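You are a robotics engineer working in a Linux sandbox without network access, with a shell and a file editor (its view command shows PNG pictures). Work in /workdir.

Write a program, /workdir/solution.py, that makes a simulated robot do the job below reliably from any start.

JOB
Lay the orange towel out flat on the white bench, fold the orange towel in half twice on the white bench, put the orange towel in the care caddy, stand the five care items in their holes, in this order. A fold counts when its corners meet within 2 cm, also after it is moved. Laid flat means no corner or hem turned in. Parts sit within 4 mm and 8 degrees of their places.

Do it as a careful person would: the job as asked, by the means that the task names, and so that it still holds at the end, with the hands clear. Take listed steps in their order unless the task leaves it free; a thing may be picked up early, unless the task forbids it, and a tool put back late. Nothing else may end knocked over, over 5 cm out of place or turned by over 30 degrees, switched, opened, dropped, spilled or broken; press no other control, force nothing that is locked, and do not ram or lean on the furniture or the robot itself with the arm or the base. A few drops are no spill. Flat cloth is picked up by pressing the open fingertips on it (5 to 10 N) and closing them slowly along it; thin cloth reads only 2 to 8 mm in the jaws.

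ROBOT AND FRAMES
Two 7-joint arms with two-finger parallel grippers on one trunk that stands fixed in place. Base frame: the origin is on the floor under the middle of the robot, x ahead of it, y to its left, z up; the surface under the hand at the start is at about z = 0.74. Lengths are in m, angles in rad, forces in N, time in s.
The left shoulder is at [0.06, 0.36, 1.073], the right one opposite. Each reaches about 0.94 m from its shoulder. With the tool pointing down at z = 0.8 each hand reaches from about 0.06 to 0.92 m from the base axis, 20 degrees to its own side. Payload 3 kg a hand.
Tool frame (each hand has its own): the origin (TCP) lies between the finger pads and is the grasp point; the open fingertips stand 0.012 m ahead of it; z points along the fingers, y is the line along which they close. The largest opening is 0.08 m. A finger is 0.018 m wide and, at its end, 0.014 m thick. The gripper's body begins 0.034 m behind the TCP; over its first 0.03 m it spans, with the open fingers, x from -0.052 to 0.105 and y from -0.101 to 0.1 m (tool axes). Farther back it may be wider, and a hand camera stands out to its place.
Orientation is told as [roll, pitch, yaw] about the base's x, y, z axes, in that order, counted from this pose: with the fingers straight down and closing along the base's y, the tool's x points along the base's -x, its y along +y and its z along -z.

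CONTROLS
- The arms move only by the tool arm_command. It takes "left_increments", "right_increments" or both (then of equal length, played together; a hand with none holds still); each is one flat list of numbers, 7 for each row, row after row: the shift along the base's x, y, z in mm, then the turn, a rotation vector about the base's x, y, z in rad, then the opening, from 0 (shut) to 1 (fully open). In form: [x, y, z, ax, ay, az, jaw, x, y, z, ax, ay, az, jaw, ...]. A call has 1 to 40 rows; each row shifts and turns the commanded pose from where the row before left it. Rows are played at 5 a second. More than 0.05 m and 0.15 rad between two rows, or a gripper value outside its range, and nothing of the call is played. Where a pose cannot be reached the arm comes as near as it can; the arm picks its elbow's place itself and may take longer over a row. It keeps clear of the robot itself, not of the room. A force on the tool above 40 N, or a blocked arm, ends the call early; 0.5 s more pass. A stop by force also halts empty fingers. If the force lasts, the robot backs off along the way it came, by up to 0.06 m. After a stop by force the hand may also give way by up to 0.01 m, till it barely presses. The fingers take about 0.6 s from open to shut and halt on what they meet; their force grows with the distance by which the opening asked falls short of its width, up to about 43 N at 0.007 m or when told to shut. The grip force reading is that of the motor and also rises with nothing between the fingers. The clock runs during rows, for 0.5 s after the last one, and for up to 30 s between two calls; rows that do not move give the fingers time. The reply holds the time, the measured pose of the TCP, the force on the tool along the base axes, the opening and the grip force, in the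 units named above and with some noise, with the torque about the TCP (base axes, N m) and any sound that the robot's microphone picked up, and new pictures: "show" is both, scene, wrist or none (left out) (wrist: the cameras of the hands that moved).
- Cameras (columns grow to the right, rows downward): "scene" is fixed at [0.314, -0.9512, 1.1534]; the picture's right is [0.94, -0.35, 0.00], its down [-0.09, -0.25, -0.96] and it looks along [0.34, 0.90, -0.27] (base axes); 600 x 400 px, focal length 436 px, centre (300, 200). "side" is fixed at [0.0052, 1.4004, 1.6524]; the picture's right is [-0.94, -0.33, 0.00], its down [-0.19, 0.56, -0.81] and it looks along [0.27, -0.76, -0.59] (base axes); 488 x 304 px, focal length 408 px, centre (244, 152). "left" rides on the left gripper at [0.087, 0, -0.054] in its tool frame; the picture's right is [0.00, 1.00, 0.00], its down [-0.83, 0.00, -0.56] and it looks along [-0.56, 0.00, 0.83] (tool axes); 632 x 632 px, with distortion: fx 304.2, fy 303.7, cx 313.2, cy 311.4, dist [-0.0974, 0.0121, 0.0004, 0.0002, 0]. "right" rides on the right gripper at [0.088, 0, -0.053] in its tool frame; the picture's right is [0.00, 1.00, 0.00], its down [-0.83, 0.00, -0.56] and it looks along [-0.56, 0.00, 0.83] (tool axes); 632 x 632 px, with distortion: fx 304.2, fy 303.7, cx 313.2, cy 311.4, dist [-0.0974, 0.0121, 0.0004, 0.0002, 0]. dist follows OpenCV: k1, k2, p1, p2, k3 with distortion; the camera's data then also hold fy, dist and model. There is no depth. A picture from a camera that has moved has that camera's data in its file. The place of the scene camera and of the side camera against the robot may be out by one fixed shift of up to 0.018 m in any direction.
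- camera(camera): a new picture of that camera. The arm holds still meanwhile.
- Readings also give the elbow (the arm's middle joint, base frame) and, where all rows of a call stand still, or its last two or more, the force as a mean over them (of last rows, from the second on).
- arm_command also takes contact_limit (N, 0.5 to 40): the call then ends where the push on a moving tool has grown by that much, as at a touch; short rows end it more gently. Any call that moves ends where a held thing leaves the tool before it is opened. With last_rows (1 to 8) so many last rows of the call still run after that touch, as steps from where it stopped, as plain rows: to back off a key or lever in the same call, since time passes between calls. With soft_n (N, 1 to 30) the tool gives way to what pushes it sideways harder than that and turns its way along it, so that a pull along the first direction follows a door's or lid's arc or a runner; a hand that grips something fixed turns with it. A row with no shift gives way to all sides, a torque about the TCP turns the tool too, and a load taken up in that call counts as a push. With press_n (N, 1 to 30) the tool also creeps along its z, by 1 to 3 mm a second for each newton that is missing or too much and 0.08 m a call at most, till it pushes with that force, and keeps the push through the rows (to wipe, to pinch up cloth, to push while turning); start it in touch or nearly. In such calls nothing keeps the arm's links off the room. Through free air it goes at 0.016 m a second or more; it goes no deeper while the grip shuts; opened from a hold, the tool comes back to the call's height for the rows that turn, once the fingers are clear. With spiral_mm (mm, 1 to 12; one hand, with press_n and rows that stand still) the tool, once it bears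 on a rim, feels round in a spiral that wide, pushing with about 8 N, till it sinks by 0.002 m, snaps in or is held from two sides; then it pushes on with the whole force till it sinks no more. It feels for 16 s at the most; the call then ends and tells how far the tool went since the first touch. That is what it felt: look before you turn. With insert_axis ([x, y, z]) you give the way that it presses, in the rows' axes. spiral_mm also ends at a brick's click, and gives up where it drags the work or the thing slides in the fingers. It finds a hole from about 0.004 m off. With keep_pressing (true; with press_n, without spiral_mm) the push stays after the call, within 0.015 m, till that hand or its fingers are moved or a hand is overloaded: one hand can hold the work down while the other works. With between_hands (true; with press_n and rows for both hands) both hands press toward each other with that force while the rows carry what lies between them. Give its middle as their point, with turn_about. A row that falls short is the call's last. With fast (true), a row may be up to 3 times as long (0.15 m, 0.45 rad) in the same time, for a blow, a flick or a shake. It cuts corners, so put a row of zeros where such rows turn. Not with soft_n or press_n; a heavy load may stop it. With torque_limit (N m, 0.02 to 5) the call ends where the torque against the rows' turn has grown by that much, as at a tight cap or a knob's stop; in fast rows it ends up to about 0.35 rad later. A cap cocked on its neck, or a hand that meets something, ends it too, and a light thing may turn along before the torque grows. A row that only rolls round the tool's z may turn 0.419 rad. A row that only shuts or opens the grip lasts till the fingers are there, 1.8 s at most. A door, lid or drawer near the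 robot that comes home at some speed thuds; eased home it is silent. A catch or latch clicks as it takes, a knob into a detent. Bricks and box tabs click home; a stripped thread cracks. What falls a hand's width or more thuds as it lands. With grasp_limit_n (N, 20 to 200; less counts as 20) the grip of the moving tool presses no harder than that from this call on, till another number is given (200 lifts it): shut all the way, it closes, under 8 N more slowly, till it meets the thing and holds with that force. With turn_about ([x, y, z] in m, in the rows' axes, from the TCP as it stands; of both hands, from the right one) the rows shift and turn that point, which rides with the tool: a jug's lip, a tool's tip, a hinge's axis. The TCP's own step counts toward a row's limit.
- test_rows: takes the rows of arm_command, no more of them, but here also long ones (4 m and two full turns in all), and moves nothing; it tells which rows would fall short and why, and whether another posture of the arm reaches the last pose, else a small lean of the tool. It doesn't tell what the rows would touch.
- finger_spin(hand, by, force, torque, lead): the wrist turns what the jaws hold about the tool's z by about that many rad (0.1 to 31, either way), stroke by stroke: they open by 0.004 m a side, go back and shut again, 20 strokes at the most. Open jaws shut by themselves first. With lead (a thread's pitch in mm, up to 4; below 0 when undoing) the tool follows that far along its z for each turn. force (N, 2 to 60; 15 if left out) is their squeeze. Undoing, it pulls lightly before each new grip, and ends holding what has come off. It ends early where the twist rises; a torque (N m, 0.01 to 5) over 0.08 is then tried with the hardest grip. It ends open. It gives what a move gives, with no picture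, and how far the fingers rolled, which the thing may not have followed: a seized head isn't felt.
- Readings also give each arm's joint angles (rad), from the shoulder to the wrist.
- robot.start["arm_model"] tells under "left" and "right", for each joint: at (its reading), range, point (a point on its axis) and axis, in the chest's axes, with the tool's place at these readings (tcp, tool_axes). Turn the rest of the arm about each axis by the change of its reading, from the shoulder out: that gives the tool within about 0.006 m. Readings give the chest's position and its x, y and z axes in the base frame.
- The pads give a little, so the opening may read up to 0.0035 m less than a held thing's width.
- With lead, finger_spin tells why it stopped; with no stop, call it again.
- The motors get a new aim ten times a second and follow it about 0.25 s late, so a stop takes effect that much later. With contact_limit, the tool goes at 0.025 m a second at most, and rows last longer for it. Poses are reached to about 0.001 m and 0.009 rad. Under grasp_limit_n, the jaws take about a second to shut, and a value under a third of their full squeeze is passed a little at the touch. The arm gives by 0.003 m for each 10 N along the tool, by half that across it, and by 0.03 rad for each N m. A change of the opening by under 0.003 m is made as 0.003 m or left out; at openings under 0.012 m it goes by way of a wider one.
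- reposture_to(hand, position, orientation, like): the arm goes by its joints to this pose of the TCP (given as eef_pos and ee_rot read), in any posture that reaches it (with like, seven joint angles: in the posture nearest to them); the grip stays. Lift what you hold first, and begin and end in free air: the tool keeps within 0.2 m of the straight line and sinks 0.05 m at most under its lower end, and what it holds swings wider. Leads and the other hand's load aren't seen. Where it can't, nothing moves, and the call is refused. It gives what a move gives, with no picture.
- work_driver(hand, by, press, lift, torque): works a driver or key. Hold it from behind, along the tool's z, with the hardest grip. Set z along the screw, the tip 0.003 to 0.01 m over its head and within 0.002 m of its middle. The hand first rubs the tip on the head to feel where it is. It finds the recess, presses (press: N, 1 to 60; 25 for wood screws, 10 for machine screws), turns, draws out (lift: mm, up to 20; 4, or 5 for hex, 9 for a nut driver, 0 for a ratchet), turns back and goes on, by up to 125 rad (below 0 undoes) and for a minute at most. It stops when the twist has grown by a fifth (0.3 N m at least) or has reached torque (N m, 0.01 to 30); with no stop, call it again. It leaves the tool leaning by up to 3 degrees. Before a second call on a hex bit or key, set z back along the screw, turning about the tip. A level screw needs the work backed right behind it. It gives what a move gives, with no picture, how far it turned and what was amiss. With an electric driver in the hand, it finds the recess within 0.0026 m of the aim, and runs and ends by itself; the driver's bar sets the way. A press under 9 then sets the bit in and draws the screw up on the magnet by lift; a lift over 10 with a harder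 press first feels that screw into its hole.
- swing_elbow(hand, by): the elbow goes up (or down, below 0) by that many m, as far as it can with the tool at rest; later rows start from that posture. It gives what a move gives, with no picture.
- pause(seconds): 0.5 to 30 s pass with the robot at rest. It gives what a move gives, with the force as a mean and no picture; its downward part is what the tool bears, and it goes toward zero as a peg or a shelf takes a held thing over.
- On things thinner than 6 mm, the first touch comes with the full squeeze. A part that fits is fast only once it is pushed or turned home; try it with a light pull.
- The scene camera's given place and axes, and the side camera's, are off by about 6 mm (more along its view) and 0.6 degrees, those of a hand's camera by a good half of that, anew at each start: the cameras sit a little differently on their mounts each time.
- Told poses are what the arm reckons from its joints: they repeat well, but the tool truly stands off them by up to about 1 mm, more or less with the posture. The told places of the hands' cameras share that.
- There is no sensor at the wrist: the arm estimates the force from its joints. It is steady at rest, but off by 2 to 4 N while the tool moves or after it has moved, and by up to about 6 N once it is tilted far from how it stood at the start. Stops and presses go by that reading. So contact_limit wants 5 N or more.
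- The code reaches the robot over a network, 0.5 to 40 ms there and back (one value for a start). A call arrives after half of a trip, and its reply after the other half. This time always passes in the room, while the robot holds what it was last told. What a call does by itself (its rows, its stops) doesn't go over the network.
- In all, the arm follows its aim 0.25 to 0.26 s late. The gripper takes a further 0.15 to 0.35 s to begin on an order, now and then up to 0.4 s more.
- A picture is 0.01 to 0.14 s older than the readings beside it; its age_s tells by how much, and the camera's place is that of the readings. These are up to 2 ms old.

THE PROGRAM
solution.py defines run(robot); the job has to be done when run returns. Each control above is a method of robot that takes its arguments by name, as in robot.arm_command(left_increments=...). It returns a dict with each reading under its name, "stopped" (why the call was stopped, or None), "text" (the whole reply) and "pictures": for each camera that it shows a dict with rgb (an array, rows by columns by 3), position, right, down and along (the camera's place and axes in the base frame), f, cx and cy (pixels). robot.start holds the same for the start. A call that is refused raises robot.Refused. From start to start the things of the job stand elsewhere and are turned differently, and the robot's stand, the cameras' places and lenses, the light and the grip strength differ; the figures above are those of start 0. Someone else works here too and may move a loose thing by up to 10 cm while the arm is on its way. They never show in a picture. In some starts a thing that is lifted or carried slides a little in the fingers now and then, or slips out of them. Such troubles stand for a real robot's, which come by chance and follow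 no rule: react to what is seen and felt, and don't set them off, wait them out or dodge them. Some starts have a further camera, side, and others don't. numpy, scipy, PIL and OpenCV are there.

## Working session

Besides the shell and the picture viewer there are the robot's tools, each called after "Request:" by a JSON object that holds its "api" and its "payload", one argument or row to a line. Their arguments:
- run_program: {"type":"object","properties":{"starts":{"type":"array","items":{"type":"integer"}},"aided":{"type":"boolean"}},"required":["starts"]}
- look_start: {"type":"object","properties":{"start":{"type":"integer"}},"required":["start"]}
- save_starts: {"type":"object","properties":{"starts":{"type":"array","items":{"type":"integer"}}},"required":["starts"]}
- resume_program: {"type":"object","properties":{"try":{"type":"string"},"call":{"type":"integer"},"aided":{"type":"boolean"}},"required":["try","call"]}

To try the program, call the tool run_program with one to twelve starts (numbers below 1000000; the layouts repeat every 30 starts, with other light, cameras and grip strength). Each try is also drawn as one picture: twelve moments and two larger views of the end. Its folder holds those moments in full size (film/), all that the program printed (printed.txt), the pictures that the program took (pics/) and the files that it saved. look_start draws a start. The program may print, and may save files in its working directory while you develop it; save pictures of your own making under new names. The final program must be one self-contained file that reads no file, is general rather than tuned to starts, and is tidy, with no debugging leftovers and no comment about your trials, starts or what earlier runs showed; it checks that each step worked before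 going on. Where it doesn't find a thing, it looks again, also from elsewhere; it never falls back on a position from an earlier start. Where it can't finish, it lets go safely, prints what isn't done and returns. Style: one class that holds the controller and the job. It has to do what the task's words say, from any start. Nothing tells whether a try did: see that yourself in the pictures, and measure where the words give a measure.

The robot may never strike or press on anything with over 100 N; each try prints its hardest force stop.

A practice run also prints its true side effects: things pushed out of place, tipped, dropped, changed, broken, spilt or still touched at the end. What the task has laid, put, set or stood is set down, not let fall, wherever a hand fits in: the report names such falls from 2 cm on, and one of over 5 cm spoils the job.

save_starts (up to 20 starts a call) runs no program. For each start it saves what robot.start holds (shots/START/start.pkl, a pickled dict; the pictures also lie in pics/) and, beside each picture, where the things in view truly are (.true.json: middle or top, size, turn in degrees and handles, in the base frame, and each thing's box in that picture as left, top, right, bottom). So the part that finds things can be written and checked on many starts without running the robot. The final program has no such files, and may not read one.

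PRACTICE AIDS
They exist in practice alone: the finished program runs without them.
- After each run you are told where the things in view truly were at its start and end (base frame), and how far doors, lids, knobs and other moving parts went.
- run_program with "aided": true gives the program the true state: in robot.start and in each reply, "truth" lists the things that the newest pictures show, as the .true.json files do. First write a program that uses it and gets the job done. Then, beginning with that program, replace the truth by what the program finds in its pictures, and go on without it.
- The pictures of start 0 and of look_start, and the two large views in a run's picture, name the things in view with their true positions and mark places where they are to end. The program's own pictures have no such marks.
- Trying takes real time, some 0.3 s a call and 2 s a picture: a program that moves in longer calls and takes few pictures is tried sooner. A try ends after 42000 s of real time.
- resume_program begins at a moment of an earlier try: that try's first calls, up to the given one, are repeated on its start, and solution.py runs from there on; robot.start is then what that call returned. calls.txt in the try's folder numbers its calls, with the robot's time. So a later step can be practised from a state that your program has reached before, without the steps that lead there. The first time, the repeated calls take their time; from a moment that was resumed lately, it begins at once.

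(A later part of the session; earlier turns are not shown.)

View /workdir/v/a.png

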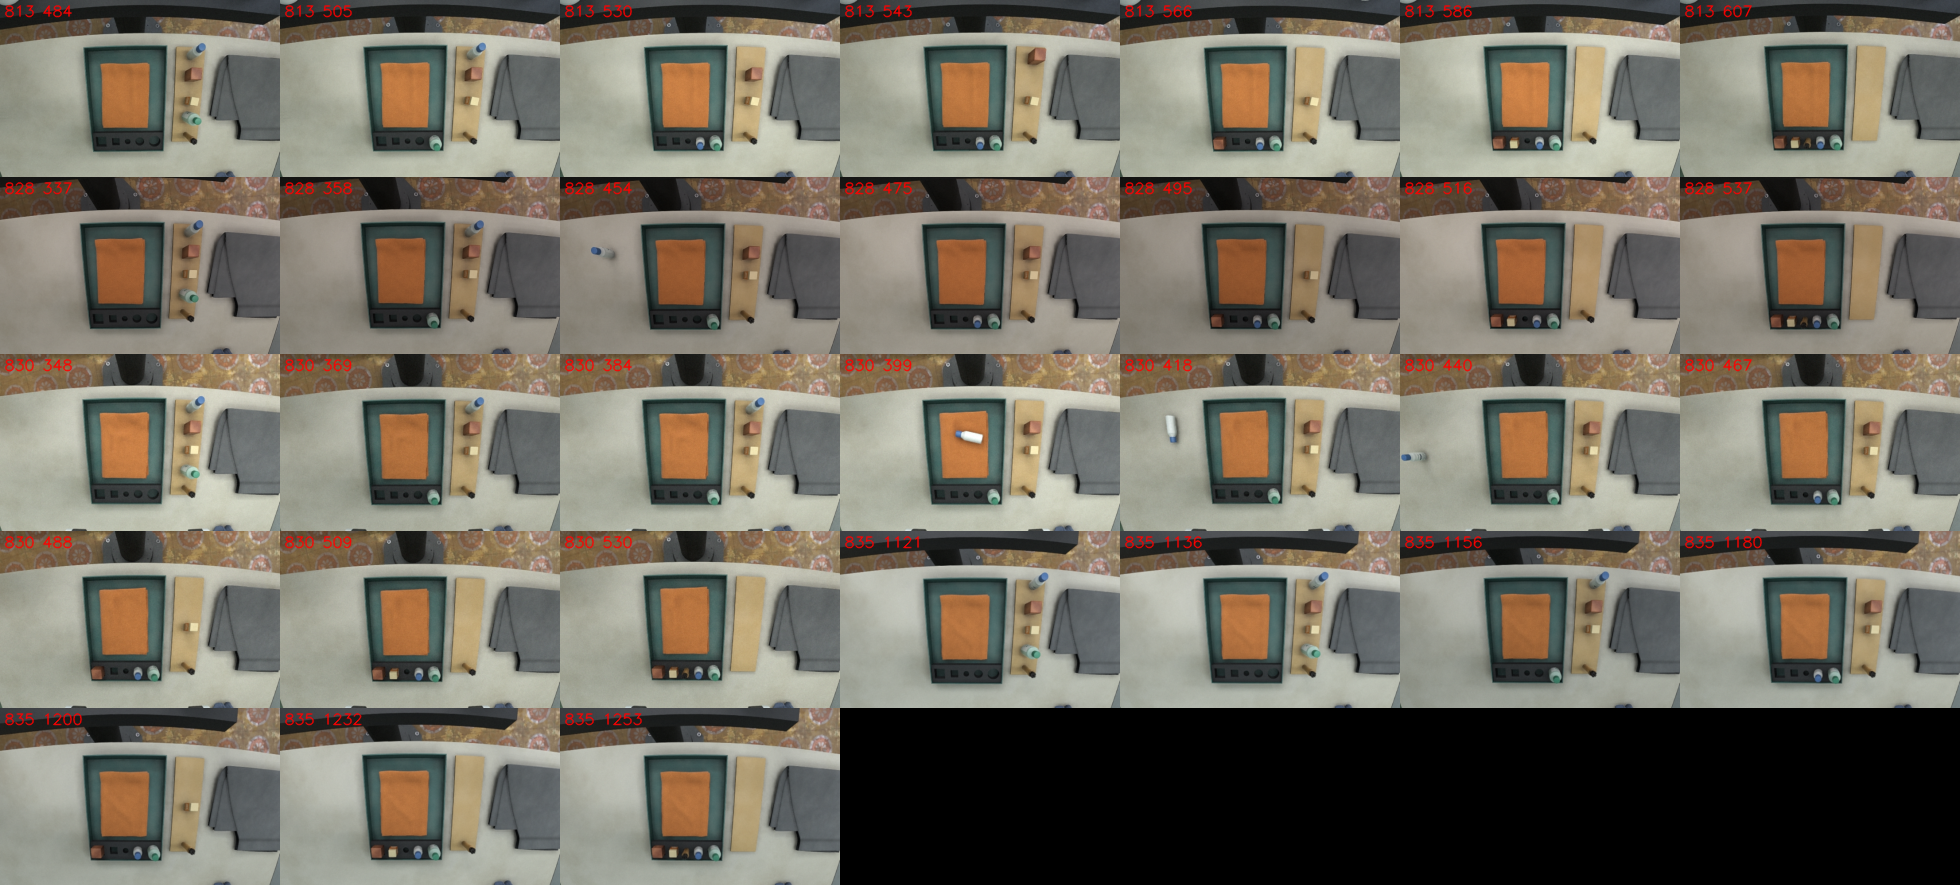

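```bash
cd /workdir; grep -nE "open\(|imwrite|imread|pickle|truth|TODO|debug|trial|print\(|^class |^def run|^import|^from" solution.py | cut -c1-150; wc -l solution.py; cmp solution.py runs/086_start810/solution.py && echo "identical to the tried file"
```

```text
2:from collections import namedtuple
3:from contextlib import suppress
4:from itertools import combinations, product
6:import cv2
7:import numpy as np
8:from scipy.ndimage import gaussian_filter1d
9:from scipy.spatial.distance import cdist
10:from scipy.spatial.transform import Rotation
100:class CaddyJob:
1578:            print("Done: the folded towel is in the caddy and the five care items stand in their holes.")
1580:            print(f"Not done: {'; '.join(to_do)} ({reason}).")
1585:def run(robot):
1586 solution.py
identical to the tried file
```

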